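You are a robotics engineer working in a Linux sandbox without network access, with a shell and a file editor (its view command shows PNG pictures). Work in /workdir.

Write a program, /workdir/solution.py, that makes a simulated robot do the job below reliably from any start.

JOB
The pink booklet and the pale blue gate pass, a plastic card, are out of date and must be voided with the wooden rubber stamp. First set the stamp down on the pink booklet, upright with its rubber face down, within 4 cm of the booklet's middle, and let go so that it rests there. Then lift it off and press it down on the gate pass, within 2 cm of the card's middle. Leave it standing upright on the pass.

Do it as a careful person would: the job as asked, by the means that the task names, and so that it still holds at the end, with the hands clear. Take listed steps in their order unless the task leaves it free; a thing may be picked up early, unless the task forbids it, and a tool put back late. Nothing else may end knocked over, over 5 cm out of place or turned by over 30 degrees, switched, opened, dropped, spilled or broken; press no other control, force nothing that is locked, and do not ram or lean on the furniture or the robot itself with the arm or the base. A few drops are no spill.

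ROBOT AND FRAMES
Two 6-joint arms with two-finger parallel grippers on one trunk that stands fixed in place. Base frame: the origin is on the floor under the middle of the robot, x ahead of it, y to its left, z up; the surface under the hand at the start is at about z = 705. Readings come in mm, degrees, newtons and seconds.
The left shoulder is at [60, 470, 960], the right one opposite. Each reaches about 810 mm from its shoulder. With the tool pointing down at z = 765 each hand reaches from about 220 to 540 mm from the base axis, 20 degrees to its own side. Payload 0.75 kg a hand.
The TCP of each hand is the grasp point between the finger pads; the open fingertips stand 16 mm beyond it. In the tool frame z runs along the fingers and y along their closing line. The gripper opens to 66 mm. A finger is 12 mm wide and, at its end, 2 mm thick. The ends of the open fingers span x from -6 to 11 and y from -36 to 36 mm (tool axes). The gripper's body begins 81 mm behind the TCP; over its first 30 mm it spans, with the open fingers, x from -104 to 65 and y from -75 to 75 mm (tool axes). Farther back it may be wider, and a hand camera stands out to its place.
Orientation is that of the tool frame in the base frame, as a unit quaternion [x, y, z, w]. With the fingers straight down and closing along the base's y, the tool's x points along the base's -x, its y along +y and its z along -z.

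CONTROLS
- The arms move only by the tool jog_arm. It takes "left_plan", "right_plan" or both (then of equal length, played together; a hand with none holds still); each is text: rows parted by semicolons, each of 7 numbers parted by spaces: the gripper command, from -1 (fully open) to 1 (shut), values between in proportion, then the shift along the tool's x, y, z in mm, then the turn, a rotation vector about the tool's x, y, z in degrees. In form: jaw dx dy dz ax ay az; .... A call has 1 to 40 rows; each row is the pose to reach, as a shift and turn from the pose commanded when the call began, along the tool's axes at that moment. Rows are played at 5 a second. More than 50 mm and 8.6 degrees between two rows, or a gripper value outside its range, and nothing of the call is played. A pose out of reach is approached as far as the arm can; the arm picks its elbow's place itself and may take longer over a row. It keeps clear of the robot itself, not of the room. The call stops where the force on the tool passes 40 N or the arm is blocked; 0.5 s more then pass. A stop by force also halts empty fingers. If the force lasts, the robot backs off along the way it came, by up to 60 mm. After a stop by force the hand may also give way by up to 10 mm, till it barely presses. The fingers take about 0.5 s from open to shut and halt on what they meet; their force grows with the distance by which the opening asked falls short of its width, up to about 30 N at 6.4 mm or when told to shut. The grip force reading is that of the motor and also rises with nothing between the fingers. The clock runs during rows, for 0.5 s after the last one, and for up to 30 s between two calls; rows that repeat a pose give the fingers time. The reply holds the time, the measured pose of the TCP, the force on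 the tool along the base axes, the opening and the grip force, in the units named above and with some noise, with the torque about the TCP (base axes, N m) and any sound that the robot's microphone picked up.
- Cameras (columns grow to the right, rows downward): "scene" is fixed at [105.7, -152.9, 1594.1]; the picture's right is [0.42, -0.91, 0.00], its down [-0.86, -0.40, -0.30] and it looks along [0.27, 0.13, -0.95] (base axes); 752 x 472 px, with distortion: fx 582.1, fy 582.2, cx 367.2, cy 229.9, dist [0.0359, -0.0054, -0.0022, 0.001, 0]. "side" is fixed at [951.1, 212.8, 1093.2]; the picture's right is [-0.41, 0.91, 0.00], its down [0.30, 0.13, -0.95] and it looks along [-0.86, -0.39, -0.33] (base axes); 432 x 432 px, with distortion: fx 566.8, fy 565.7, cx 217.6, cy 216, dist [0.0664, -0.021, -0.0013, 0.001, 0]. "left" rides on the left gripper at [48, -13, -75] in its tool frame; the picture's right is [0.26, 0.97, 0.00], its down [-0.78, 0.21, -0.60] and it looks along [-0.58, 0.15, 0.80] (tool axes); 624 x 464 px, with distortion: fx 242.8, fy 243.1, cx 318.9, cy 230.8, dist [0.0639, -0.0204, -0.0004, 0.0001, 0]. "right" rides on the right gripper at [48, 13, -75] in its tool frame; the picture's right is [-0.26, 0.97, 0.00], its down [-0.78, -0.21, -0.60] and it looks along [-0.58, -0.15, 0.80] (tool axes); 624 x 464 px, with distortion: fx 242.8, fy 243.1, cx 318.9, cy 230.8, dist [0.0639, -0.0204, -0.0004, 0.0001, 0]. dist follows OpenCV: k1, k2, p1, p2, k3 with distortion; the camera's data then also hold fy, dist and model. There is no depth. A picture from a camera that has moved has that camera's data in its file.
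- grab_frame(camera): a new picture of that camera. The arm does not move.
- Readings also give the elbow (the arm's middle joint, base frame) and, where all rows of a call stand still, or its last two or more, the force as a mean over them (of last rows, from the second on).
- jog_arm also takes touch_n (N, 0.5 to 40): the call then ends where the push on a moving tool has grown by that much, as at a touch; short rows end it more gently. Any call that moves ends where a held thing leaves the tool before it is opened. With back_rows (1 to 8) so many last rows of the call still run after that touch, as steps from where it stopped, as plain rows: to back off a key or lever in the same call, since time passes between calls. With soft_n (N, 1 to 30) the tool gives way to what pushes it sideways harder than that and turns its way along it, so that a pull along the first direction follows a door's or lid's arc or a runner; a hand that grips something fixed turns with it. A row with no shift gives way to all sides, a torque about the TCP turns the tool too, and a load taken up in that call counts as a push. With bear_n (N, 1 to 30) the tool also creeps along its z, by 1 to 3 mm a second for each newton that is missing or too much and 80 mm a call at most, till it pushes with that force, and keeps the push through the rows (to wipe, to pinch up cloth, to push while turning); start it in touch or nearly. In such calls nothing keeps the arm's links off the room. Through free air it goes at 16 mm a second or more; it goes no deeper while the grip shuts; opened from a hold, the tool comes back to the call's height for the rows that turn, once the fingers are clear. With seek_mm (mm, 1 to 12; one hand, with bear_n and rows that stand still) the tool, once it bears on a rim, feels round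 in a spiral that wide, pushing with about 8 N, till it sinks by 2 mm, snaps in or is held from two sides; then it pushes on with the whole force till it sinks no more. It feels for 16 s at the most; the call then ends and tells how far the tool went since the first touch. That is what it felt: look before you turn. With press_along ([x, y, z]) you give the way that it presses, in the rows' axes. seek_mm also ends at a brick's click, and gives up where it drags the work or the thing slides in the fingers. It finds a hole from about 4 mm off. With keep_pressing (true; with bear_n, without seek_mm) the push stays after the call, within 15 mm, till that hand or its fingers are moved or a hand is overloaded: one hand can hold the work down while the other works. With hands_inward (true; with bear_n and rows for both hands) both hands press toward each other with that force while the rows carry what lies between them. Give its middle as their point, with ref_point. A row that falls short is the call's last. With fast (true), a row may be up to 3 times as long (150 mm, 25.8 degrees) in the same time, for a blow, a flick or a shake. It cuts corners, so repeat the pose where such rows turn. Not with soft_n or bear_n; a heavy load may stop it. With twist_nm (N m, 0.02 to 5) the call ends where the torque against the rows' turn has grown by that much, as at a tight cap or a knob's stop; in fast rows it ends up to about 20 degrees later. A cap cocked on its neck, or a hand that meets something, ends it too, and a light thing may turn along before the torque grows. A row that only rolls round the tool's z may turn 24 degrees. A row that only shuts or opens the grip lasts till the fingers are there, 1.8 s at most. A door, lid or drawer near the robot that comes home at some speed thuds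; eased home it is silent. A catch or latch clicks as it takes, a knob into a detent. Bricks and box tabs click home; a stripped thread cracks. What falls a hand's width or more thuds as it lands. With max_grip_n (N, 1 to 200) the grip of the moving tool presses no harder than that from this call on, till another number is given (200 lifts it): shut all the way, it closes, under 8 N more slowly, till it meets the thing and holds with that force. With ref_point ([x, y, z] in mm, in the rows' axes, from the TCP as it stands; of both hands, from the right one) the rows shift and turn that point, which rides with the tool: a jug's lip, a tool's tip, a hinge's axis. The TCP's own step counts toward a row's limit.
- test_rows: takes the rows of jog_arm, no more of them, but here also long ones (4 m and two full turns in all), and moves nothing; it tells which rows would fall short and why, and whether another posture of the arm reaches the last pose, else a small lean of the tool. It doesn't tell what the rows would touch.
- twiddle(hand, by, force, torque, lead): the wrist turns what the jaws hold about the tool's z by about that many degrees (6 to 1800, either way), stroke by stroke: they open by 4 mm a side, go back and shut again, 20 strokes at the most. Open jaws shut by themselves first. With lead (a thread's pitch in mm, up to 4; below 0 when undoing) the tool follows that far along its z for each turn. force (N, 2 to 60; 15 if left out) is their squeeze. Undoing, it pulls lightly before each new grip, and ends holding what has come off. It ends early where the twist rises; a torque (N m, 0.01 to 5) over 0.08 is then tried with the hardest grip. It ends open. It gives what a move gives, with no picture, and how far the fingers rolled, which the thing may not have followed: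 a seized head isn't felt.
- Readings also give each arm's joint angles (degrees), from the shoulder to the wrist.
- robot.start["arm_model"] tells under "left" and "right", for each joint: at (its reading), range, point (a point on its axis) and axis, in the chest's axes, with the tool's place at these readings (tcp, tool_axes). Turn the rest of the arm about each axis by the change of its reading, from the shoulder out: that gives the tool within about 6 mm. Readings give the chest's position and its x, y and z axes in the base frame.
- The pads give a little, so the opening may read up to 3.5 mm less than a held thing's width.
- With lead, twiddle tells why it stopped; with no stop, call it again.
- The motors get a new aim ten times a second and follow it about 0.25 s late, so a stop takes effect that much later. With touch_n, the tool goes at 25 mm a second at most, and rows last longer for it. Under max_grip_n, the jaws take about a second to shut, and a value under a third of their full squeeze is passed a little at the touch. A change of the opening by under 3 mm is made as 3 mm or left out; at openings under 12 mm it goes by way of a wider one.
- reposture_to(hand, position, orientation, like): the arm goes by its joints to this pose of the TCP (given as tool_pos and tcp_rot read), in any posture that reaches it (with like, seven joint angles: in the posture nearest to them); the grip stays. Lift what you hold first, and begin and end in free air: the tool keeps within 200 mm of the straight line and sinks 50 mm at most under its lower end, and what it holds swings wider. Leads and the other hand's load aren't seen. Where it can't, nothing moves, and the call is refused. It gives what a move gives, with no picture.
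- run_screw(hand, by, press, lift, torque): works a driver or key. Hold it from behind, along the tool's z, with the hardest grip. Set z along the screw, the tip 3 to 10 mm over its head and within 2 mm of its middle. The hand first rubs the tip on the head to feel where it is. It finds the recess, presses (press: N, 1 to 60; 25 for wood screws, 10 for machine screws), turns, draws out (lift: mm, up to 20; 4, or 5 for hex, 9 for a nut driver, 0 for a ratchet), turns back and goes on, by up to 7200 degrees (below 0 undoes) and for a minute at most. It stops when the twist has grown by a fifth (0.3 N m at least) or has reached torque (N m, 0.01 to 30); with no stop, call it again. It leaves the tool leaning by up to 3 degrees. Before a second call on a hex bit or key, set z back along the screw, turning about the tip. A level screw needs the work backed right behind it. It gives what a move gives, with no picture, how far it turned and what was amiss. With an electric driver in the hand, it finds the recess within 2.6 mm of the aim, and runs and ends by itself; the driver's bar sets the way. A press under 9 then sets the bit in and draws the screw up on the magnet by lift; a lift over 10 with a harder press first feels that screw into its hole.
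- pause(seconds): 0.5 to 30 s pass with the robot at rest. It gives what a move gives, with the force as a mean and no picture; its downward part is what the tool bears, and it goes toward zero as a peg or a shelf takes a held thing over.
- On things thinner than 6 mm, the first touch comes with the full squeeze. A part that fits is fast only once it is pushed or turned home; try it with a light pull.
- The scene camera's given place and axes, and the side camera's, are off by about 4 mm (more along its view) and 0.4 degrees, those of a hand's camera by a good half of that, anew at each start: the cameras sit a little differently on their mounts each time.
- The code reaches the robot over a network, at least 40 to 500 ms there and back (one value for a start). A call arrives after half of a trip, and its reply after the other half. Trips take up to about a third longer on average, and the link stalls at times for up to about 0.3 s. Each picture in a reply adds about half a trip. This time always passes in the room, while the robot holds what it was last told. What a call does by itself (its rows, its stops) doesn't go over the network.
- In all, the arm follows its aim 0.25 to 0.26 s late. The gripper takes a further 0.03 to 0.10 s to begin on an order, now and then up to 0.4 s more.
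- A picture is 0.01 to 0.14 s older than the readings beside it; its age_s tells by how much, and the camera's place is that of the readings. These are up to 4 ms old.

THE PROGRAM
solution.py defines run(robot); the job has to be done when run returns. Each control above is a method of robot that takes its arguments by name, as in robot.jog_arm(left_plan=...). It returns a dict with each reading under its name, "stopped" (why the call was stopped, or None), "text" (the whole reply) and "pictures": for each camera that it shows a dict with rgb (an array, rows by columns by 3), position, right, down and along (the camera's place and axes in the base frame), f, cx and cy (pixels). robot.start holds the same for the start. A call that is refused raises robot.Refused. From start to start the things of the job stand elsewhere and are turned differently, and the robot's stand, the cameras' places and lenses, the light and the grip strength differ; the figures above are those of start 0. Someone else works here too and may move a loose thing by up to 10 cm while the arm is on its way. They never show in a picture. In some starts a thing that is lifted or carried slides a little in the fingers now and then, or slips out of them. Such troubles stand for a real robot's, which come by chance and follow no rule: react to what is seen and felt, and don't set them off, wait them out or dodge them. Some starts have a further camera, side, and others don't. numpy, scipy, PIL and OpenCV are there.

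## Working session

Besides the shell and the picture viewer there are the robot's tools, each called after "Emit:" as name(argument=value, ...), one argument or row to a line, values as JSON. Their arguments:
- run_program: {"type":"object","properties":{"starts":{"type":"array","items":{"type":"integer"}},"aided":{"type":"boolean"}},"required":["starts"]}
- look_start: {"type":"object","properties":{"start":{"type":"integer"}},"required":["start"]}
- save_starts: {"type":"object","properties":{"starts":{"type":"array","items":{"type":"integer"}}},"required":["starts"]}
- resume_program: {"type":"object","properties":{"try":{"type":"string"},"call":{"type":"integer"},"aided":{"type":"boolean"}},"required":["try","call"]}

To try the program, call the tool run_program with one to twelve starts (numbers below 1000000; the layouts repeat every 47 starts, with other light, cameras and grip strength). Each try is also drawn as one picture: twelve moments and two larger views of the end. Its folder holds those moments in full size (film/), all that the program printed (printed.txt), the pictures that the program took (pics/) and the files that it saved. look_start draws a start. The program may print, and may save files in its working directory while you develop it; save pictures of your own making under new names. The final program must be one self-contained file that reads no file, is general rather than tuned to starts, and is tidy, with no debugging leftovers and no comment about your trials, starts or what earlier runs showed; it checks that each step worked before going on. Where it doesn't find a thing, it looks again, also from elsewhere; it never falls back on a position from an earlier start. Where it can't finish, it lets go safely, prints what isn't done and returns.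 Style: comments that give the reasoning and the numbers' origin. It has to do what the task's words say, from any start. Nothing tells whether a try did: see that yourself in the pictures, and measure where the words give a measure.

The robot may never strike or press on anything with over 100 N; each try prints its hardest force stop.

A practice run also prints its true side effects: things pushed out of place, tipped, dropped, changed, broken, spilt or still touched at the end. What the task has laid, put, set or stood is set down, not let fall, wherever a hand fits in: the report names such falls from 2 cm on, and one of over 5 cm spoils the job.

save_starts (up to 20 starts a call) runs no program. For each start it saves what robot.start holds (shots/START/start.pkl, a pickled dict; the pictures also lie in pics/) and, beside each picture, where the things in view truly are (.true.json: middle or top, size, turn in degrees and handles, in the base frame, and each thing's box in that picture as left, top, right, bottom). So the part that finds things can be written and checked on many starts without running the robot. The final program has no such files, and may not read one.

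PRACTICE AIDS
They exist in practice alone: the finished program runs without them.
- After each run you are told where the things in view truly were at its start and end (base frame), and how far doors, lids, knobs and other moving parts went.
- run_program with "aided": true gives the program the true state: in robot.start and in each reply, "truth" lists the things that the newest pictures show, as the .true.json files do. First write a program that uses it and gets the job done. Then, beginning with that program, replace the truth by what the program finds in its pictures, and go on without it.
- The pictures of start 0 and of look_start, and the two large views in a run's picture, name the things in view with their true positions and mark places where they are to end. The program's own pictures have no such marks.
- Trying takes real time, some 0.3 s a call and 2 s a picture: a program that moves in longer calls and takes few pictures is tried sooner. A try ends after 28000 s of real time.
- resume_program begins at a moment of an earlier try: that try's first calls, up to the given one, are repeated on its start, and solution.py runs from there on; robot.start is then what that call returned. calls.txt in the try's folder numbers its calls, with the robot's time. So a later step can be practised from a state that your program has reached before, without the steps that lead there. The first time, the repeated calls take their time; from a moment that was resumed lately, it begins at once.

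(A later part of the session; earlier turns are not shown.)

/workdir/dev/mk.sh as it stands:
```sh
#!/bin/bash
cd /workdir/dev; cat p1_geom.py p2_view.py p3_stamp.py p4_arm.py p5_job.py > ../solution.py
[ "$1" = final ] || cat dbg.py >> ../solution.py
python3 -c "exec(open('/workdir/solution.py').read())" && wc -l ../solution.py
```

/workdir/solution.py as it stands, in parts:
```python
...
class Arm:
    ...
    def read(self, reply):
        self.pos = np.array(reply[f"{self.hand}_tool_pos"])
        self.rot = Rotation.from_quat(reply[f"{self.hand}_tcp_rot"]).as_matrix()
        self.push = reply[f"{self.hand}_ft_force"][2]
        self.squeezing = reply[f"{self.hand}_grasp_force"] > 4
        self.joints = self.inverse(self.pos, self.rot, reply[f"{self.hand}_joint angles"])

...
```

```bash
cd /workdir && dev/mk.sh final && wc -l solution.py && python3 -c "import ast;ast.parse(open('solution.py').read())" && sed -n 1,330p solution.py
```

```text
975 ../solution.py
975 solution.py
"""Void the booklet and the gate pass with the rubber stamp.

The right hand holds the stamp by its knob, with the fingers leaning well forward: that
reaches the booklet, and leaves the stamp in sight of the camera overhead. The hand truly
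stands some way off its readings, so every step is steered by sight: the grasp by the hand's
own camera, the setting down by the scene camera, which sees stamp and paper together.
Lengths are in mm, angles in degrees, forces in N.
"""
import copy
import itertools
from collections import namedtuple

import cv2
import numpy as np
from scipy.spatial.transform import Rotation

UP = np.array([0.0, 0.0, 1.0])
TABLE_Z = 705.0
BEAM_Z = TABLE_Z + 50      # top of the drafting machine's beam, which carries the booklet
BEAM_HALF_WIDTH = 34.0
REGION = np.array([195.0, -480.0]), np.array([660.0, 300.0])   # the table within the arm's reach


def norm(vector):
    return float(np.linalg.norm(vector))


def heading(azimuth):
    return np.array([np.cos(np.radians(azimuth)), np.sin(np.radians(azimuth)), 0.0])


def azimuth_of(vector):
    return float(np.degrees(np.arctan2(vector[1], vector[0])))


def wrapped(angle, period=360):
    return (angle + period / 2) % period - period / 2


def turn(vector):
    """Matrix of a rotation vector."""
    return cv2.Rodrigues(np.radians(np.asarray(vector, float)))[0]


def turn_between(a, b):
    """Rotation vector that takes the axes a to the axes b."""
    return Rotation.from_matrix(b @ a.T).as_rotvec(degrees=True)


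def angle_between(a, b):
    return float(np.degrees(np.arccos(np.clip(a @ b, -1, 1))))


def tipping(a, b):
    """Rotation vector that takes the direction a to the direction b the shortest way."""
    axis = np.cross(a, b)
    return axis / (norm(axis) + 1e-9) * angle_between(a, b)


def attitude(azimuth, lean):
    """Tool axes with the fingers leaning from straight down toward azimuth, closing level."""
    z = heading(azimuth) * np.sin(np.radians(lean)) - UP * np.cos(np.radians(lean))
    y = np.cross(UP, heading(azimuth))
    return np.column_stack([np.cross(y, z), y, z])


# ---------------------------------------------------------------- pictures

def sample(image, pixels):
    return cv2.remap(image, pixels.astype(np.float32), None, cv2.INTER_LINEAR)


def ramp(values, zero, one):
    return np.clip((values - zero) / (one - zero), 0, 1)


def correlate(image, pattern):
    return cv2.matchTemplate(np.float32(image), np.float32(pattern), cv2.TM_CCORR)


def peak(score):
    """The highest value of a map and its (column, row)."""
    _, top, _, at = cv2.minMaxLoc(score)
    return top, np.array(at)


class View:
    """One picture with its camera, and colour maps that do not depend on the light."""

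    def __init__(self, picture):
        self.lens = picture
        self.rgb = picture["rgb"].astype(np.float32)
        self.origin = np.array(picture["position"], float)
        self.axes = Rotation.from_matrix([picture["right"], picture["down"], picture["along"]]).as_matrix()
        # Ratios of the colours stay the same in shadow; the white table gives the camera's cast.
        log = np.log(cv2.GaussianBlur(self.rgb, (0, 0), 0.7) + 8)
        red, yellow, value = log[..., 0] - log[..., 1], log[..., 1] - log[..., 2], self.rgb.max(axis=2)
        self.light = log.mean(axis=2)
        white = (np.abs(red) < 0.15) & (np.abs(yellow - 0.1) < 0.3) & (self.light > 4.6) & (value < 250)
        self.red, self.yellow = (c - (np.median(c[white]) if white.any() else 0) for c in (red, yellow))
        # The stamp's wood has yellow 0.2 to 0.6 and red 0.15 to 0.45; orange print is far redder.
        self.wood = ramp(self.yellow, 0.08, 0.2) * ramp(self.red, 0.05, 0.13) * np.maximum(ramp(self.red, 0.7, 0.5), 0.3)
        # The arms are near black: what they cover is unknown. Specks of that tone are print.
        black = np.uint8((value < 0.38 * np.percentile(value, 85)) & (self.wood < 0.3))
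        black = cv2.morphologyEx(black, cv2.MORPH_OPEN, np.ones((5, 5), np.uint8))
        self.clear = 1 - np.float32(cv2.dilate(black, np.ones((3, 3), np.uint8)))

    def project(self, points):
        q = (points - self.origin) @ self.axes.T
        x, y = (np.clip(q[..., i] / np.maximum(q[..., 2], 1.0), -1.9, 1.9) for i in (0, 1))
        k1, k2, p1, p2 = self.lens["dist"][:4]
        r2 = np.minimum(x * x + y * y, 3.0)    # the lens formula folds back beyond the picture
        radial = 1 + k1 * r2 + k2 * r2 * r2
        u = x * radial + 2 * p1 * x * y + p2 * (r2 + 2 * x * x)
        v = y * radial + 2 * p2 * x * y + p1 * (r2 + 2 * y * y)
        return np.stack([self.lens["f"] * u + self.lens["cx"], self.lens["fy"] * v + self.lens["cy"]], axis=-1)

    def hiding(self, parts):
        """The same view with these convex bodies counted as out of sight."""
        view = copy.copy(self)
        view.clear = self.clear.copy()
        for part in parts:
            hull = cv2.convexHull(np.int32(np.round(self.project(part))))
            cv2.polylines(cv2.fillConvexPoly(view.clear, hull, 0), [hull], True, 0, 5)
        return view

    def from_above(self, maps, low, high, z, cell):
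        """Maps laid onto the level z, x along the columns from low to high; each cell is a mean of four."""
        counts = np.ceil((high - low) / cell).astype(int) + 1
        x, y = np.meshgrid(*(start + (np.arange(2 * n) - 0.5) * cell / 2 for start, n in zip(low, counts)))
        pixels = self.project(np.dstack([x, y, np.full_like(x, z)]))
        return [cv2.resize(sample(m, pixels), tuple(counts), interpolation=cv2.INTER_AREA) for m in maps]


# ---------------------------------------------------------------- booklet, pass and beam

def rectangle(x0, x1, y0, y1):
    return [(x0, y0), (x1, y0), (x1, y1), (x0, y1)]


def contrast(rgb, valid):
    """Local contrast in lightness and colour, levelled so that faint print counts like a hard shadow."""
    log = np.log(rgb + 12)
    tone = np.dstack([0.6 * log.mean(axis=2), log[..., 0] - log[..., 1], log[..., 1] - log[..., 2]])
    valid = np.float32(valid)[..., None]
    fine, wide = (cv2.GaussianBlur(tone * valid, (0, 0), s) / (cv2.GaussianBlur(valid, (0, 0), s)[..., None] + 1e-4)
                  for s in (0.7, 4.0))
    band = (fine - wide) * valid
    return band / np.sqrt((band ** 2).sum(axis=2, keepdims=True) + 0.05 ** 2)


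Sighting = namedtuple("Sighting", "score pos yaw in_sight")


class Print:
    """A flat printed thing, found by matching a drawing of it to the view from above."""

    def __init__(self, name, half, z, cell, paper, patches):
        self.name, self.half, self.z, self.cell = name, np.array(half, float), z, cell
        self.patches = [(paper, rectangle(-half[0], half[0], -half[1], half[1]))] + patches
        self.radius = int(norm(half) / cell) + 4

    def drawing(self, yaw):
        size, fine = 2 * self.radius + 1, 4

        def paint(canvas, polygon, colour):
            cells = np.array(polygon) @ turn(UP * yaw)[:2, :2].T / self.cell + self.radius + 0.5
            return cv2.fillPoly(canvas, [np.int32(np.round(cells * fine - 0.5))], colour)

        rgb = np.full((size * fine, size * fine, 3), (190, 190, 177), np.float32)   # the table
        for colour, polygon in self.patches:
            paint(rgb, polygon, colour)
        hx, hy = self.half + 2.5 * self.cell    # a rim of table, so that the outline counts
        mask = paint(np.zeros(rgb.shape[:2], np.float32), rectangle(-hx, hx, -hy, hy), 1)
        rgb, mask = (cv2.resize(a, (size, size), interpolation=cv2.INTER_AREA) for a in (rgb, mask))
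        return contrast(rgb, np.ones_like(mask)) * mask[..., None], mask

    def match(self, view, low, high, yaws):
        pad = self.radius * self.cell
        rgb, clear, wood = view.from_above((view.rgb, view.clear, view.wood), low - pad, high + pad, self.z, self.cell)
        clear = clear > 0.99
        image, found = contrast(rgb, clear), []
        for yaw in yaws:
            pattern, mask = self.drawing(yaw)
            own = (pattern ** 2).sum(axis=2)
            # Normalised correlation over the part in sight; the constant terms mark down blank or hidden places.
            in_sight = correlate(clear, own) / own.sum()
            power = (correlate((image ** 2).sum(axis=2), mask) + 0.05 * own.sum()) * (0.75 * in_sight + 0.25) * own.sum()
            not_wood = ramp(correlate(clear * wood, mask) / (correlate(clear, mask) + 1), 0.6, 0.3)
            score, at = peak(not_wood * correlate(image, pattern) / np.sqrt(power))
            found.append(Sighting(score, np.r_[low + at * self.cell, self.z], yaw, in_sight[at[1], at[0]]))
        return max(found, key=lambda sighting: sighting.score)

    def find_near(self, view, guess, span):
        yaws = guess.yaw + np.arange(-6, 7, 3)
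        return self.match(view, guess.pos[:2] - span, guess.pos[:2] + span, yaws)

    def find(self, view, region=REGION):
        return self.find_near(view, self.match(view, *region, range(0, 360, 10)), 3 * self.cell)

    def distance(self, sighting, point):
        """How far a point lies outside the outline, seen from above."""
        local = (turn(UP * sighting.yaw).T @ (point - sighting.pos))[:2]
        return norm(np.maximum(np.abs(local) - self.half, 0))


# Sizes and print as measured on the things: the booklet's orange band; the pass's dark title and red "expired".
BOOKLET = Print("booklet", (95, 47.5), BEAM_Z + 2, 3.0, (235, 195, 195),
                [((235, 98, 54), [(5, 47.5), (32, 47.5), (57.5, -47.5), (23.5, -47.5)])])
PASS = Print("gate pass", (43, 27), TABLE_Z + 1, 2.0, (186, 198, 197),
             [((98, 112, 121), rectangle(a, b, 11.5, 18)) for a, b in ((-35, -16), (-13, 10), (12.5, 35))]
             + [((158, 121, 116), rectangle(-35.5, 7.5, -12, -4))])


def find_beam(view, booklet):
    """The y of the middle of the beam, which runs along x: a bright strip between dark sides."""
    low, high = booklet.pos[:2] + (-160, -90), booklet.pos[:2] + (160, 90)
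    light, clear = view.from_above((view.light, np.ones_like(view.light)), low, high, BEAM_Z, 1.0)
    rise = (np.clip(light[4:] - light[:-4], -0.3, 0.3) * (np.minimum(clear[4:], clear[:-4]) > 0.99)).mean(axis=1)
    width = int(2 * BEAM_HALF_WIDTH)
    strip = np.minimum(rise[:-width], -rise[width:])
    return low[1] + strip.argmax() + 2 + BEAM_HALF_WIDTH


# ---------------------------------------------------------------- the stamp

def lathe(*profile):
    """Points on rings of the given (height, radius)."""
    return np.array([radius * heading(a) + UP * z for z, radius in profile for a in np.arange(0, 360, 11.25)])


def slab(*profile):
    """Points on rounded rectangles of the given (height, inset from the 62 by 32 block, corner radius)."""
    return np.array([((31 - inset - r, 16 - inset - r, z) + r * heading(a)) * (sx, sy, 1)
                     for z, inset, r in profile for sx in (-1, 1) for sy in (-1, 1) for a in (0, 45, 90)])


# The stamp's measured shape as convex parts, from the middle of its rubber face upward.
RUBBER = slab((0, 1, 0.1), (4, 1, 0.1))
WOOD = [slab((4, 3.2, 0.1), (5, 1, 2.2), (7.2, 0, 3.2), (13.8, 0, 3.2), (16, 1, 2.2), (17, 3.2, 0.1)),
        lathe((17, 8.6), (36, 7.2)),
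        lathe((36, 7.2), (46, 11.5), (54, 14.8), (60, 16), (66, 15.4), (70, 13.5), (73, 9.8), (78, 0))]
LABEL = np.array([(x, 16.0, z) for x in (-27, 27) for z in (5.5, 15.5)])
KNOB_Z = 61.0    # where the knob is widest
# How it can come to rest: its axes, the height of its middle, and the turn after which it looks the same.
RESTS = {"upright": (np.eye(3), 39, 180), "label up": (turn([90, 0, 0]), 16, 360),
         "label down": (turn([-90, 0, 0]), 16, 360), "on its end": (turn([0, 107, 0]), 22, 360)}


class Stamp(namedtuple("Stamp", "rot foot score", defaults=[0.0])):
    """A pose of the stamp, and how well a picture bore it out."""

    def at(self, height):
        return self.foot + self.rot[:, 2] * height

    def place(self, points):
        return points @ self.rot.T + self.foot

    def parts(self):
        return [self.place(part) for part in [RUBBER] + WOOD]

    def shifted(self, shift):
        return self._replace(foot=self.foot + shift)

    @property
    def tilt(self):
        return angle_between(self.rot[:, 2], UP)


def resting(rest, yaw, xy, floor):
    axes, height, _ = RESTS[rest]
    rot = turn(UP * yaw) @ axes
    return Stamp(rot, np.r_[xy, floor + height] - rot[:, 2] * 39)


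class WoodMap:
    """Wood as seen from above on one level, for finding the stamp by its silhouette."""
    CELL, PAD = 1.5, 160

    def __init__(self, view, z):
        self.eye, self.z, self.low = view.origin, z, REGION[0] - self.PAD
        self.wood, clear = view.from_above((view.wood, view.clear), self.low, REGION[1] + self.PAD, z, self.CELL)
        # Brown things far longer than the stamp (the table's ledge, the bin bags) count neither for nor against.
        long = cv2.morphologyEx(np.uint8(self.wood > 0.25), cv2.MORPH_OPEN, np.ones((91, 5), np.uint8))
        self.known = clear * (1 - cv2.dilate(long, np.ones((5, 5), np.uint8)))

    def cells(self, points):
        on_level = self.eye + (points - self.eye) * (self.z - self.eye[2]) / (points[:, 2:] - self.eye[2])
        return (on_level[:, :2] - self.low) / self.CELL

    def match(self, stamp, span, free_rim=0.6):
        """Shifts the stamp level by up to span, to where most wood lies within its outline and least round it."""
        # Parts from back to front: 1 for wood, 2 for the rubber and the label where they face the camera.
        sight = (self.eye - stamp.foot) @ stamp.rot
        parts = [(RUBBER, 2)] + [(part, 1) for part in WOOD] + [(RUBBER, 2)] * (stamp.tilt > 45 and bool(sight[2] < 0))
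        parts += [(LABEL, 2)] * bool(stamp.rot[2, 1] > 0.7)
        parts = [(self.cells(stamp.place(part)), kind) for part, kind in parts]
        cells = np.vstack([part for part, _ in parts])
        corner = np.floor(cells.min(axis=0)) - 8
        size = np.int32(np.minimum(cells.max(axis=0) + 9 - corner, 200))
        drawn = np.zeros(size[::-1], np.uint8)
        for part, kind in parts:
            cv2.fillConvexPoly(drawn, cv2.convexHull(np.int32(np.round(part - corner))), kind)
        inside = np.uint8(drawn == 1)
        rim = cv2.dilate(np.uint8(drawn > 0), np.ones((15, 15), np.uint8)) - cv2.dilate(inside, np.ones((3, 3), np.uint8))
        reach = int(span / self.CELL) + 1
        window = np.dstack(np.meshgrid(*(np.arange(-reach, n + reach) + c for n, c in zip(size, corner))))
        wood, known = sample(self.wood, window), sample(self.known, window)
        # Overlap of outline and wood over their union; the last term marks down places mostly out of sight.
        union = 0.8 * correlate(known, inside) + correlate(wood * known, rim) + 0.2 * inside.sum()
        stands_free = ramp(correlate(known * (1 - wood), rim) / rim.sum(), 0.0, free_rim)
        score, at = peak(stands_free * correlate(wood * known, inside) / union)
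        return Stamp(stamp.rot, stamp.foot + np.r_[(at - reach) * self.CELL, 0], score)

    def find_at(self, xy, span, floor_at, rests=tuple(RESTS)):
        tries = [(self.match(resting(rest, yaw, xy, floor_at(xy)), span), rest, yaw)
                 for rest in rests for yaw in range(0, RESTS[rest][2], 30)]
        stamp, rest, yaw = max(tries, key=lambda t: t[0].score + 0.04 * (t[1] == "upright"))
        xy = stamp.at(39)[:2]
        return max((self.match(resting(rest, yaw + more, xy, floor_at(xy)), 6) for more in range(-15, 16, 5)),
                   key=lambda s: s.score)

    def find(self, floor_at, most_y=REGION[1][1]):
        """The best match among the six likeliest patches of wood."""
        wood = self.wood * self.known
        blobs = cv2.GaussianBlur(wood, (0, 0), 7) - 0.8 * cv2.GaussianBlur(wood, (0, 0), 18)
        edge = int(self.PAD / self.CELL)
        blobs, found = blobs[edge:int((most_y - self.low[1]) / self.CELL), edge:-edge].copy(), []
        for _ in range(6):
            _, at = peak(blobs)
```

```bash
cd /workdir && sed -n 330,660p solution.py
```

```text
            _, at = peak(blobs)
            cv2.circle(blobs, at.tolist(), 30, -1, -1)
            found.append(self.find_at(REGION[0] + at * self.CELL, 30, floor_at))
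        return max(found, key=lambda s: s.score)


def outline(view, stamp):
    """Points of the model, 3 pixels apart, along the wood's outline in a picture, and their outward normals there."""
    hulls, points, normals = [], [], []
    for part in WOOD:
        pixels = view.project(stamp.place(part))
        order = cv2.convexHull(np.float32(pixels), returnPoints=False)[:, 0]
        edge = np.roll(pixels[order], -1, axis=0) - pixels[order]
        length = np.linalg.norm(edge, axis=1) + 1e-9
        hulls.append((part[order], pixels[order], edge[:, ::-1] * (1, -1) / length[:, None], length))
    for hull in hulls:
        corners, _, normal, length = hull
        run = np.r_[0, np.cumsum(length)]
        along = np.arange(0, run[-1], 3.0)
        i = np.searchsorted(run, along, side="right") - 1
        on_edge = corners[i] + ((along - run[i]) / length[i])[:, None] * (np.roll(corners, -1, axis=0) - corners)[i]
        pixels, keep = view.project(stamp.place(on_edge)), on_edge[:, 2] > 8    # lower down, wood meets rubber or label
        for other in hulls:
            if other is not hull:
                keep &= (pixels @ other[2].T - (other[1] * other[2]).sum(axis=1)).max(axis=1) > 0.7
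        points.append(on_edge[keep])
        normals.append(normal[i][keep])
    return np.vstack(points), np.vstack(normals)


def nearest_edges(view, pixels, normals, reach):
    """Along each normal, how far off the likeliest edge with wood behind it lies, and its strength."""
    steps = np.arange(-reach - 3, reach + 3.01, 0.5)
    lines = pixels[:, None] + steps[:, None] * normals[:, None]
    wood, yellow, red, light = (sample(m, lines) for m in (view.wood, view.yellow, view.red, view.light))
    yellow, red, light = (m[:, 4:-8] - m[:, 8:-4] for m in (yellow, red, light))
    change = np.sqrt(np.maximum(yellow, 0) ** 2 + 0.5 * red ** 2 + 0.3 * light ** 2)
    behind = (wood[:, :-12] + wood[:, 2:-10]) / 2
    strength = change / (change + 0.25) * (0.15 + behind) * np.exp(-0.5 * (steps[6:-6] / reach) ** 2)
    in_picture = ((pixels > 3) & (pixels < np.array(view.wood.shape[::-1]) - 4)).all(axis=1)
    return steps[6:-6][strength.argmax(axis=1)], strength.max(axis=1) * in_picture


def fit_outline(view, guess, looseness):
    """Full pose of the stamp in a close picture, by drawing the model's outline onto the picture's edges.

    looseness: how far the guess may be off, as a turn about x, y and z.
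    """
    stamp, prior = guess, np.diag(1 / np.r_[30, 30, 30, looseness] ** 2)
    for reach in (12, 12, 8, 8, 5, 5, 3, 3, 3):
        points, normals = outline(view, stamp)
        if len(points) < 20:
            return guess._replace(score=0.0)
        points, middle = stamp.place(points), stamp.at(40)
        pixels = view.project(points)
        offset, strength = nearest_edges(view, pixels, normals, reach)
        by_shift = np.stack([((view.project(points + 0.1 * e) - pixels) * normals).sum(axis=1) / 0.1 for e in np.eye(3)], 1)
        jacobian = np.hstack([by_shift, np.radians(np.cross(points - middle, by_shift))])
        step, pull = np.zeros(6), prior @ np.r_[0, 0, 0, turn_between(stamp.rot, guess.rot)]
        for scale in np.maximum(reach / np.array([1, 2, 4, 5]), 0.8):    # stray edges lose weight step by step
            weight = 2.7 * (strength / reach / (1 + ((jacobian @ step - offset) / scale) ** 2)) ** 2
            step = np.linalg.solve(jacobian.T @ (weight[:, None] * jacobian) + prior, jacobian.T @ (weight * offset) + pull)
        rot = turn(step[3:]) @ stamp.rot
        score = (strength * (np.abs(offset) < 1.6)).sum() / max((strength > 0).sum(), 0.5 * len(points))
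        stamp = Stamp(rot, middle + step[:3] - rot[:, 2] * 40, score)
    return stamp


def find_close(view, guess, span, looseness=(5, 5, 20)):
    """The stamp in the hand camera's picture, up to span away from where it is expected."""
    middle = guess.at(40)
    parts = [view.project(guess.place(part)) for part in WOOD]
    corner = np.floor(np.vstack(parts).min(axis=0)) - 10
    size = np.int32(np.vstack(parts).max(axis=0) + 11 - corner)
    silhouette = np.zeros(size[::-1], np.float32)
    for part in parts:
        cv2.fillConvexPoly(silhouette, cv2.convexHull(np.int32(np.round(part - corner))), 1)
    reach = int(span * view.lens["f"] / norm(middle - view.origin))
    window = np.dstack(np.meshgrid(*(np.arange(-reach, n + reach) + c for n, c in zip(size, corner))))
    wood = sample(view.wood * ramp(view.yellow, 0.1, 0.4), window)
    likeness = correlate(wood, silhouette - cv2.GaussianBlur(silhouette, (0, 0), 4))
    by_shift = np.stack([view.project(middle + e) - view.project(middle) for e in np.eye(3)], axis=1)
    best = fit_outline(view, guess, looseness)
    for _ in range(8):    # the wooden floor behind the table can look likelier than the stamp
        _, at = peak(likeness)
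        cv2.circle(likeness, at.tolist(), 14, float(likeness.min()), -1)
        start = guess.shifted(np.linalg.pinv(by_shift) @ (at - reach))
        best = max(best, fit_outline(view, start, looseness), key=lambda s: s.score)
        if best.score > 0.45:
            break
    return best


# ---------------------------------------------------------------- the arm

OPENING = 54.0       # 11 mm clear on each side of the knob
HOLD = 21.0          # the full squeeze on the 32 mm knob; fingers told to shut would shoot a sliding knob out like a pip
STAND_OFF = 75.0     # the hand looks at the stamp from this far behind it


class Setback(Exception):
    """A step did not work out; the job goes on from a fresh look."""


class Arm:
    """Moves one arm. Its joints stick, so the command is made to lead each joint by the friction it must overcome."""

    def __init__(self, robot, hand):
        self.robot, self.hand, self.jaw = robot, hand, -1.0
        model, chest = robot.start["arm_model"][hand], np.array(robot.start["chest position"])
        self.zero, self.axis, self.pivot = np.array(model["at"]), np.array(model["axis"]), model["point"] + chest
        self.home = model["tcp"] + chest, Rotation.from_matrix(np.transpose(model["tool_axes"])).as_matrix()
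        self.shoulder = self.pivot[1]
        self.lead = np.zeros(7)    # commanded less measured joint angles
        self.read(robot.start)

    def read(self, reply):
        self.pos = np.array(reply[f"{self.hand}_tool_pos"])
        self.rot = Rotation.from_quat(reply[f"{self.hand}_tcp_rot"]).as_matrix()
        self.push = reply[f"{self.hand}_ft_force"][2]
        self.squeezing = reply[f"{self.hand}_grasp_force"] > 4
        self.joints = self.inverse(self.pos, self.rot, reply[f"{self.hand}_joint angles"])

    def forward(self, joints):
        """The tool's place and axes at these joint angles, and the Jacobian."""
        rot, shift, axes, pivots = np.eye(3), np.zeros(3), [], []
        for axis, pivot, angle in zip(self.axis, self.pivot, joints - self.zero):
            axes.append(rot @ axis)
            pivots.append(rot @ pivot + shift)
            rot = rot @ turn(axis * angle)
            shift = pivots[-1] - rot @ pivot
        pos = rot @ self.home[0] + shift
        return pos, rot @ self.home[1], np.vstack([np.radians(np.cross(axes, pos - pivots)).T, np.transpose(axes)])

    def inverse(self, pos, rot, joints, rounds=8):
        joints, weight = np.array(joints, float), np.array([1, 1, 1, 3, 3, 3.0])
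        for _ in range(rounds):
            at, axes, jacobian = self.forward(joints)
            jacobian, miss = jacobian * weight[:, None], np.r_[pos - at, turn_between(axes, rot)] * weight
            joints += np.clip(np.linalg.solve(jacobian.T @ jacobian + 0.5 * np.eye(7), jacobian.T @ miss), -10, 10)
        return joints

    def reach(self, pos):
        return norm((pos - self.shoulder)[:2])

    def azimuth(self, pos):
        return azimuth_of(pos - self.shoulder)

    def polar(self, azimuth, reach, z):
        return np.r_[(self.shoulder + reach * heading(azimuth))[:2], z]

    def least_lean(self, pos):
        """The wrist, 200 mm behind the fingers, works well up to 545 mm from the shoulder's axis."""
        return float(np.degrees(np.arcsin(np.clip((self.reach(pos) - 545) / 200, 0, 1))))

    def swivel(self, pos):
        """How far the leaning hand must turn out of the arm's plane to keep off the robot's slab, at pos and behind it."""
        for swivel in range(0, 150, 2):
            pointing = self.azimuth(pos) + swivel
            least_x = np.interp(pointing, (30, 110, 135), (340, 225, 205))    # as test_rows gives it near the table
            if pos[0] - STAND_OFF * max(heading(pointing)[0], 0) > least_x + 15 or pointing > 135:
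                break
        return swivel

    def backward(self, pos):
        return -heading(self.azimuth(pos) + self.swivel(pos))

    def pose(self, pos, lean, behind=0.0, above=0.0):
        """The hand at pos or drawn back from it. If it can, it points away from the shoulder: the wrist need not twist."""
        place = pos + behind * self.backward(pos) + above * UP
        return place, attitude(self.azimuth(place) + self.swivel(pos), lean)

    def friction_band(self, pos):
        """The measured leads at which each joint starts to turn back and forth; the shoulder's grows with reach."""
        lift = np.interp(self.reach(pos), [420, 690], [1.05, 2.2])
        return np.array([-0.1, -lift, 0, -0.55, 0, -0.3, 0]), np.array([0.1, 0.65, 0, 0.55, 0, 0.3, 0])

    def call(self, control, **arguments):
        try:
            reply = control(**arguments)
        except self.robot.Refused as refusal:
            raise Setback(f"the {self.hand} arm refused: {refusal}")
        self.read(reply)
        if reply["stopped"]:    # the command then stays where the arm is
            self.lead = np.zeros(7)
            raise Setback(f"the {self.hand} arm was stopped: {reply['stopped']}")

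    def send(self, rows, **options):
        plan = "; ".join(" ".join(f"{value:.2f}" for value in (self.jaw, *row)) for row in rows)
        self.call(self.robot.jog_arm, **{f"{self.hand}_plan": plan}, **options)

    def follow(self, postures):
        """Plays a list of joint angles."""
        joints, lead, aims = self.joints, self.lead, [self.joints + self.lead]
        for posture in postures:
            low, high = self.friction_band(self.forward(posture)[0])
            change = posture - joints
            new_lead = np.where(change > 0.08, np.maximum(high, lead), np.where(change < -0.08, np.minimum(low, lead), lead))
            if np.abs(new_lead - lead).max() > 0.8:    # a row of its own takes up the slack
                aims.append(joints + new_lead)
            joints, lead = posture, new_lead
            aims.append(joints + lead)
        poses = [self.forward(aim)[:2] for aim in aims]
        for first in range(0, len(poses) - 1, 40):
            pos, rot = poses[first]
            self.send([np.r_[(p - pos) @ rot, turn_between(rot, r) @ rot] for p, r in poses[first + 1:first + 41]])
        self.note_aim(aims[-1])
        if norm(self.pos - self.forward(joints)[0]) > 25:
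            raise Setback(f"the {self.hand} arm fell short")

    def note_aim(self, aim):
        low, high = self.friction_band(self.pos)
        self.lead = np.clip(aim - self.joints, low - 0.3, high + 0.3)

    def move(self, *way, step=20.0):
        """Straight lines through the given (place, axes), at most step mm and 5 degrees a row."""
        pos, rot, postures = self.pos, self.rot, [self.joints]
        for to_pos, to_rot in way:
            spin = turn_between(rot, to_rot)
            count = int(max(norm(to_pos - pos) / step, norm(spin) / 5)) + 1
            for share in np.arange(1, count + 1) / count:
                postures.append(self.inverse(pos + share * (to_pos - pos), turn(share * spin) @ rot, postures[-1]))
            pos, rot = to_pos, to_rot
        self.follow(postures[1:])

    def settle(self, pos, rot, step=10.0, within=4.0):
        """Moves there, and makes up for what friction left over."""
        for _ in range(3):
            self.move((pos, rot), step=step)
            if norm(self.pos - pos) < within:
                return

    def swing(self, pos, rot, wrist=-40.0, roll=0.0):
        """Goes there by the joints, with the wrist bent and rolled about as given. That may pass the straight wrist."""
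        posture = self.inverse(pos, rot, [self.azimuth(pos), 30, 0, 120, 0, wrist, roll], rounds=40)
        self.call(self.robot.reposture_to, hand=self.hand, position=pos.tolist(), like=posture.tolist(),
                  orientation=Rotation.from_matrix(rot).as_quat().tolist())
        self.note_aim(self.inverse(pos, rot, self.joints))

    def grip(self, opening, force=200):
        aim, self.jaw = self.joints + self.lead, 1 - opening / 33
        self.send([np.zeros(6)] * 3, max_grip_n=force)
        self.lead = aim - self.joints

    def bear_down(self, force, seconds):
        """Sinks straight down till the tool pushes with that force, then lets up so that the hand won't drop as it opens.

        Returns whether it met something that bore the push.
        """
        up, height = UP @ self.rot, self.pos[2]
        self.send([np.zeros(6)] * int(5 * seconds), bear_n=force, press_along=(-up).tolist())
        borne, self.lead = self.push > force and height - self.pos[2] < 30, np.zeros(7)
        self.send([np.r_[up * (force + 8), 0, 0, 0]] * 2)    # the arm gives about 1 mm a newton, and sticks over 8 mm
        return borne


# ---------------------------------------------------------------- the job

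CARRY = 22.0         # the rubber's height over what it passes: clear of it, yet no great fall
LOOK_DOWN = 50.0     # this far over the knob, no part of the hand can meet a standing stamp
LEEWAY = 55.0        # the stamp's block reaches 35 mm from its axis; the rest is for errors of place
MOST_LEAN = 74.0     # beyond this the hand's body comes too near the table
PRINT_SURE, STAMP_SURE, FIT_SURE = 0.55, 0.68, 0.3    # matches with the wrong thing score less


class GiveUp(Exception):
    """The job cannot go on."""


class Job:
    """Places in the room are those that the scene camera gives; plus self.offset they are those that the arm reads."""

    def __init__(self, robot):
        self.robot, self.arm = robot, Arm(robot, "right")
        self.papers, self.beam_y = {}, None
        self.missing = set()     # papers that are gone from where they were last seen
        self.stamp = None        # where it was last seen standing free, in the room
        self.home = None         # where it was first seen
        self.held = None         # its pose in the tool's frame while it is held
        self.plumb = None        # its axis in the tool's frame when it stood there
        self.lean = 60.0
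        self.offset = np.zeros(3)

    def look(self, camera):
        return View(self.robot.grab_frame(camera=camera)["pictures"][camera])

    # ---- the lie of the land

    def clearance(self, point):
        """Level distance to the booklet and the beam, which stand higher than a stamp's block."""
        return min(BOOKLET.distance(self.papers[BOOKLET], point), max(abs(point[1] - self.beam_y) - BEAM_HALF_WIDTH, 0))

    def floor_at(self, xy):
        return TABLE_Z if self.clearance(np.r_[xy, 0]) > 0 else BOOKLET.z

    def goal(self, paper):
        middle = self.papers[paper].pos
        if paper is BOOKLET:
            # It overhangs the beam and would tip under a load there: aim over the beam, a little toward the robot.
            return middle + (-8, np.clip(self.beam_y - middle[1], -15, 15), 0)
        # The pass may lie partly under the booklet, which the fingers would then push: keep a little away.
        shift = np.clip(30 - self.clearance(middle), 0, 6)
        return max((middle + shift * heading(a) for a in range(0, 360, 30)), key=self.clearance)

    def gate(self, low):
        """The place on the way from a point of the table to the booklet where the stamp can rise or sink clear of that."""
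        booklet, back = self.goal(BOOKLET), self.arm.backward(low + self.offset)
        start = next((p for p in np.linspace(low, low + 240 * back, 60) if self.clearance(p) >= LEEWAY), low)
        return next(p for p in np.linspace(start, booklet, 120) if self.clearance(p) < LEEWAY)

    # ---- looking

    def park_left(self):
        left = Arm(self.robot, "left")
        azimuth = left.azimuth(left.pos)
        # Up, in and then aside: the books in the magazine file stand up to z = 1060.
        left.move((left.polar(azimuth, left.reach(left.pos), 1140), attitude(azimuth, 30)),
                  (left.polar(azimuth, 380, 1150), attitude(azimuth, 20)),
                  (left.polar(-5, 300, 1150), attitude(-5, 10)), step=30)

    def rise(self):
        if self.arm.pos[2] < 880:
            self.arm.move((np.r_[self.arm.pos[:2], 900], self.arm.rot))

    def park(self):
        """Takes the hand out of the scene camera's way."""
        place = self.arm.polar(5, 380, 920)
        if norm(self.arm.pos - place) > 30:
            self.rise()
            self.arm.swing(place, attitude(5, 55))
```

```bash
cd /workdir && sed -n 660,980p solution.py
```

```text
    def lookouts(self):
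        """Views of the table by the hand's camera, from its left, middle and right."""
        for azimuth, reach in ((56, 460), (42, 380), (22, 340)):
            self.arm.swing(self.arm.polar(azimuth, reach, 930), attitude(azimuth, 15), wrist=40)
            yield self.look("right")

    def find_paper(self, paper, scene):
        sighting = paper.find(scene)
        if sighting.score >= PRINT_SURE:
            return sighting
        # Glare can wash the print out. The hand sees it from another angle but places it only roughly,
        # so that look tells where to match it in the scene's picture.
        for view in self.lookouts():
            rough = paper.find(view)
            if rough.score >= PRINT_SURE:
                sighting = paper.find_near(scene, rough, 45)
                return sighting if sighting.score > 0.25 else rough._replace(score=0.0)
        raise Setback(f"the {paper.name} is nowhere to be seen")

    def find_stamp(self, scene):
        for view in itertools.chain([scene], self.lookouts()):
            stamp = WoodMap(view, TABLE_Z + 30).find(self.floor_at, self.beam_y + 60)   # beyond lie brown bin bags
            if stamp.score >= STAMP_SURE:
                return stamp
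        raise Setback("the stamp is nowhere to be seen")

    def survey(self, wanted):
        """Looks the table over with the arm out of the way, for whatever's place is not known."""
        if self.held is None:
            self.arm.grip(OPENING)
        self.park()
        scene = self.look("scene")
        self.track(scene)
        for paper in BOOKLET, PASS:
            if paper not in self.papers or paper in self.missing & {wanted}:
                self.papers[paper] = self.find_paper(paper, scene)
                self.missing.discard(paper)
            if self.beam_y is None:
                self.beam_y = find_beam(scene, self.papers[BOOKLET])
        if self.held is None:
            self.stamp = self.find_stamp(scene)
        if self.home is None:
            self.home = np.r_[self.stamp.at(39)[:2], TABLE_Z]

    def track(self, scene):
        """Keeps up with the papers, as somebody may move them. The arm may hide part of them."""
        for paper, last in self.papers.items():
            there = best = paper.find_near(scene, last, 3)
            if there.score < 0.8 * last.score:
                best = paper.find(scene, (last.pos[:2] - 125, last.pos[:2] + 125))
            # The arm's edges and shadow can match as well as a half hidden paper, so a new place needs a clear match.
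            if best.score >= max(0.8 * last.score, PRINT_SURE + 0.05) and best.in_sight > 0.4:
                self.papers[paper] = best._replace(score=max(best.score, last.score))
                self.missing.discard(paper)
            elif there.in_sight > 0.5 and there.score < 0.4 * last.score:
                self.missing.add(paper)

    def see_stamp(self, scene, guess):
        """The stamp in the scene's picture, if it is near the guess and stands as guessed."""
        wood = WoodMap(scene, guess.at(30)[2])
        # From one look to the next the hand's error changes by 12 mm at most: a match farther off must be a good one.
        for span, least in (18, 0.6), (60, 0.76):
            stamp = max((wood.match(guess._replace(rot=turn(UP * yaw) @ guess.rot), span, 0.2) for yaw in range(-12, 13, 4)),
                        key=lambda s: s.score)
            if stamp.score >= least and norm(stamp.foot - guess.foot) < span:
                return stamp
        return None

    def in_hand(self, stamp):
        return Stamp(self.arm.rot.T @ stamp.rot, (stamp.foot - self.arm.pos) @ self.arm.rot)

    def from_hand(self, held):
        return Stamp(self.arm.rot @ held.rot, self.arm.rot @ held.foot + self.arm.pos)

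    def check_hold(self):
        """Measures anew how the stamp sits in the fingers."""
        seen = find_close(self.look("right"), self.from_hand(self.held), 25, (10, 10, 10))
        if seen.score >= FIT_SURE:
            self.held = self.in_hand(seen)
        if not self.arm.squeezing and (seen.score < FIT_SURE or norm(self.held.at(KNOB_Z)) > 13):
            raise Setback("the stamp is not in the fingers")

    def poorly_held(self):
        """Whether the grip has gone slack, or the knob has slid to the edge of the 12 mm pads."""
        return not self.arm.squeezing or norm(self.held.at(KNOB_Z)) > 9

    def sight_held(self):
        """Sees the held stamp and the papers in one picture."""
        scene, read = self.look("scene"), self.from_hand(self.held)
        seen = self.see_stamp(scene, read.shifted(-self.offset))
        if seen:    # the fingers hide part of it, so the last measure keeps some weight
            self.offset += 0.7 * (read.foot - seen.foot - self.offset)
        self.track(scene.hiding(read.shifted(-self.offset).parts()))

    # ---- handling

    def approach(self):
        """Brings the open hand to behind the stamp, and makes sure that nobody has moved that meanwhile."""
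        arm, knob = self.arm, self.stamp.at(KNOB_Z) + self.offset
        self.rise()
        arm.swing(*arm.pose(knob, self.lean, STAND_OFF, LOOK_DOWN + 70))
        arm.move(arm.pose(knob, self.lean, STAND_OFF, LOOK_DOWN))
        scene = self.look("scene")
        seen = WoodMap(scene, self.stamp.at(30)[2]).find_at(knob[:2], 120, self.floor_at, ["upright"])
        if seen.score >= STAMP_SURE:
            if norm(seen.foot - self.stamp.foot) > 30:
                raise Setback("the stamp has been moved")
            self.stamp = seen

    def close_in(self, pose_at, least_fit=FIT_SURE):
        """Steers the open fingers round the knob by the hand's camera. Returns the stamp as last seen, in the arm's terms.

        pose_at(knob, share) is the hand's pose with that share of its last stretch still to go.
        """
        arm, seen = self.arm, self.stamp.shifted(self.offset)
        for span, share in (50, 1), (15, 0), (10, 0):
            guess, seen = seen, find_close(self.look("right"), seen, span)
            if seen.score < least_fit and share:    # it may be at the picture's edge: look again from straight behind it
                arm.move(pose_at(guess.at(KNOB_Z), 1.8))
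                seen = find_close(self.look("right"), guess, 65)
            if seen.score < least_fit or abs(seen.tilt - self.stamp.tilt) > 20 or norm(seen.foot - self.stamp.foot) > 65:
                raise Setback("the stamp is not where it was seen")
            pos, rot = pose_at(seen.at(KNOB_Z), share)
            if norm(pos - arm.pos) > 4.5:
                arm.settle(pos, rot, within=4 + 3 * share)
        self.offset = seen.at(KNOB_Z) - self.stamp.at(KNOB_Z)
        return seen

    def pick_up(self):
        """Takes the standing stamp from behind, a little under the knob's middle so that it has some way to slide."""
        arm = self.arm
        self.lean = float(np.clip(arm.least_lean(self.goal(BOOKLET)), 60, 66))
        # Closing fingers drag the stamp to their middle, and a booklet with it: let that be toward the beam.
        toward_beam = np.clip(self.beam_y - self.papers[BOOKLET].pos[1], -3, 3) * (self.stamp.foot[2] > BEAM_Z - 10)
        self.approach()
        seen = self.close_in(lambda knob, share: arm.pose(knob + (0, toward_beam, -2), self.lean, 42 * share, 8 * share))
        self.plumb = arm.rot.T @ seen.rot[:, 2]
        arm.grip(HOLD)
        self.held = self.in_hand(seen)
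        self.check_hold()

    def stand_up(self):
        """Rights a fallen stamp where it first stood. Lifted by its knob in a loose grip, it swings down upright."""
        arm, knob, home = self.arm, self.stamp.at(KNOB_Z) + self.offset, self.home + self.offset + KNOB_Z * UP
        roll = wrapped(arm.azimuth(knob) - azimuth_of(self.stamp.rot[:, 2]), 180)    # the fingers close across its axis
        rot, home_rot = (attitude(arm.azimuth(place), arm.least_lean(place)) @ turn(UP * roll) for place in (knob, home))
        fingers = [self.stamp.at(KNOB_Z) + side * rot[:, 1] for side in (-45, 0, 45)]    # their span at the booklet's level
        if knob[2] < BEAM_Z and min(map(self.clearance, fingers)) < 8:
            raise GiveUp("the stamp has fallen where the fingers would knock the booklet down")
        self.rise()
        arm.swing(knob - 70 * rot[:, 2] + 70 * UP, rot, wrist=45, roll=roll)
        arm.move((knob - 70 * rot[:, 2] + 20 * UP, rot))
        # The fingertips, 16 mm beyond the TCP, stay just off the table. A lying stamp shows less of its outline.
        self.close_in(lambda knob, share: (knob + 7 * UP - 45 * share * rot[:, 2], rot), least_fit=0.2)
        arm.grip(HOLD, force=1)
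        top = arm.pos[2] + KNOB_Z
        arm.move((np.r_[arm.pos[:2], top], rot), (np.r_[home[:2], top], home_rot), step=8)
        # Hanging, it is pushed onto its face as the fingers slide down; if it has not swung, it is near enough to let go.
        arm.move((home - 19 * UP, home_rot), step=4)
        arm.grip(OPENING)
        self.stamp = None

    def foot(self):
        return self.from_hand(self.held).foot - self.offset

    def lean_for(self, foot):
        """The stamp can swing about the closing line: the lean that makes up for it there, and the tilt that is left."""
        pivot = tipping(self.held.rot[:, 2], self.plumb)[1]
        wanted = self.lean - pivot * (abs(pivot) > 4)    # less is within the error of the measure
        lean = np.clip(wanted, np.clip(self.arm.least_lean(foot), 35, self.lean), MOST_LEAN)
        return lean, abs(wanted - lean)

    def pose_for(self, foot):
        """The pose of the tool that has the rubber's middle at this place in the room, and the stamp upright."""
        lean, _ = self.lean_for(foot)
        _, rot = self.arm.pose(foot + self.offset, lean)
        return self.arm.pose(foot + self.offset - rot @ self.held.foot, lean)

    def bring(self, foot, step=15.0):
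        """Carries the stamp there in a straight line, and checks that it is still held."""
        start = self.foot()
        count = int(norm(foot - start) / 35) + 1
        self.arm.move(*(self.pose_for(start + (foot - start) * (i + 1) / count) for i in range(count)), step=step)
        self.check_hold()

    def next_stop(self, goal):
        """Where the stamp goes next on its way to just over the goal. It keeps low and changes level beside the booklet."""
        here = self.foot()
        level = BOOKLET.z if here[2] > BOOKLET.z - 10 else TABLE_Z
        if here[2] < level + CARRY / 2:
            return np.r_[here[:2], level + CARRY]
        if abs(goal[2] - level) > 20:
            gate = self.gate(here if level < goal[2] else goal)
            is_clear = norm((gate - here)[:2]) < 12 or (goal[2] < level and self.clearance(here) > LEEWAY)
            goal = np.r_[here[:2], goal[2]] if is_clear else np.r_[gate[:2], level]
        way = goal + CARRY * UP - here
        return here + way / np.ceil(norm(way) / 130 + 1e-6)    # in stages, with a look after each

    def is_over(self, goal, within):
        way = goal + CARRY * UP - self.foot()
        return norm(way[:2]) < within and abs(way[2]) < 15

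    def carry(self, paper):
        """Takes the stamp to just over the paper, stopping short of it first, where the hand does not hide it."""
        goal = self.goal(paper)
        short = np.clip(self.arm.reach(goal) - 260, 40, 90) if norm(self.foot() - goal) > 40 else 0
        for _ in range(20):
            self.bring(self.next_stop(goal + short * self.arm.backward(goal + self.offset)))
            # A sliding stamp is taken anew while its old place is near, or if it cannot be stood on the booklet as it is.
            if (self.poorly_held() and norm(self.foot() - self.stamp.foot) < 60
                    or paper is BOOKLET and self.lean_for(goal)[1] > 10):
                self.put_back()
                raise Setback("the stamp slid in the fingers")
            self.sight_held()
            if paper in self.missing:
                raise Setback(f"the {paper.name} is no longer where it was")
            goal = self.goal(paper)
            if self.is_over(goal, 10):
                return
            if self.is_over(goal + short * self.arm.backward(goal + self.offset), 30):
                short = 0
        raise Setback(f"the stamp could not be brought over the {paper.name}")

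    def set_down(self, place, force):
        """Presses the stamp onto the place below it, lets go, draws back and sees that it stands."""
        arm = self.arm
        # The wrist bends under the push, which slides the stamp outward.
        aim = place + 0.3 * force * arm.backward(place + self.offset)
        self.bring(aim + 10 * UP, 6)
        arm.move(self.pose_for(aim), step=3)
        if arm.squeezing and not arm.bear_down(force, 3):    # slack fingers would only run down the handle
            raise Setback("nothing bore the stamp's push")
        self.check_hold()
        pressed = arm.squeezing
        seen, lean = self.from_hand(self.held), angle_between(arm.rot[:, 2], -UP)
        arm.grip(OPENING)
        self.held = None
        arm.move(arm.pose(arm.pos, lean, 35, 8), arm.pose(arm.pos, lean, STAND_OFF, LOOK_DOWN), step=10)
        upright = resting("upright", azimuth_of(seen.rot[:, 0]), seen.foot[:2], place[2] + self.offset[2])
        seen = find_close(self.look("right"), upright, 25)
        if seen.score < FIT_SURE or seen.tilt > 15:
            raise Setback("the stamp does not stand where it was set")
        self.offset[2] = seen.foot[2] - place[2]
        self.stamp = seen.shifted(-self.offset)
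        if not pressed:
            raise Setback("the stamp slid in the fingers")

    def put_back(self):
        """Stands the stamp where it was taken from."""
        for _ in range(12):
            if self.is_over(self.stamp.foot, 10):
                return self.set_down(self.stamp.foot, 3)
            self.bring(self.next_stop(self.stamp.foot))
        raise Setback("the stamp could not be put back")

    def miss(self, paper):
        """How far from the paper's middle the stamp stands, seen with the arm out of the way."""
        self.park()
        scene = self.look("scene")
        upright = resting("upright", azimuth_of(self.stamp.rot[:, 0]), self.stamp.foot[:2], paper.z)
        self.stamp = self.see_stamp(scene, upright) or upright
        self.track(scene.hiding(self.stamp.parts()))
        if paper in self.missing:
            raise Setback(f"the {paper.name} is no longer where it was")
        return norm(self.stamp.foot - self.papers[paper].pos)

    def stamp_on(self, paper, force, within):
        for _ in range(10):
            try:
                if self.stamp is None or paper in self.missing:
                    self.survey(paper)
                if self.held is None and self.stamp.tilt > 20:
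                    self.stand_up()
                    continue
                if self.held is None:
                    self.pick_up()
                self.carry(paper)
                self.set_down(self.goal(paper), force)
                miss = self.miss(paper)
                print(f"The stamp stands {miss:.0f} mm from the middle of the {paper.name}.")
                if miss <= within:
                    return
            except Setback as setback:
                print(f"Trying again: {setback}.")
                if self.held is None or not self.arm.squeezing:
                    self.held = self.stamp = None
        raise GiveUp(f"the stamp could not be set on the {paper.name}")

    def let_go(self):
        """Stands a stamp that is still held where it was taken from, or else on what lies below, and clears the hand."""
        try:
            if self.held is not None:
                self.put_back()
        except Setback:
            if self.arm.squeezing:
                self.arm.bear_down(3, 8)
        self.arm.grip(OPENING)
        self.rise()


def run(robot):
    job = Job(robot)
    # The task allows 40 and 20 mm; the rest is for the error of the measure.
    steps = [(BOOKLET, 3, 35), (PASS, 12, 15)]
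    try:
        job.park_left()
        while steps:
            job.stamp_on(*steps[0])
            del steps[0]
    except (GiveUp, Setback) as why:
        print(f"Not stamped: the {' and the '.join(paper.name for paper, _, _ in steps)}, as {why}.")
    try:
        job.let_go()
    except Setback as why:
        print(f"The hand could not be drawn clear: {why}.")
```

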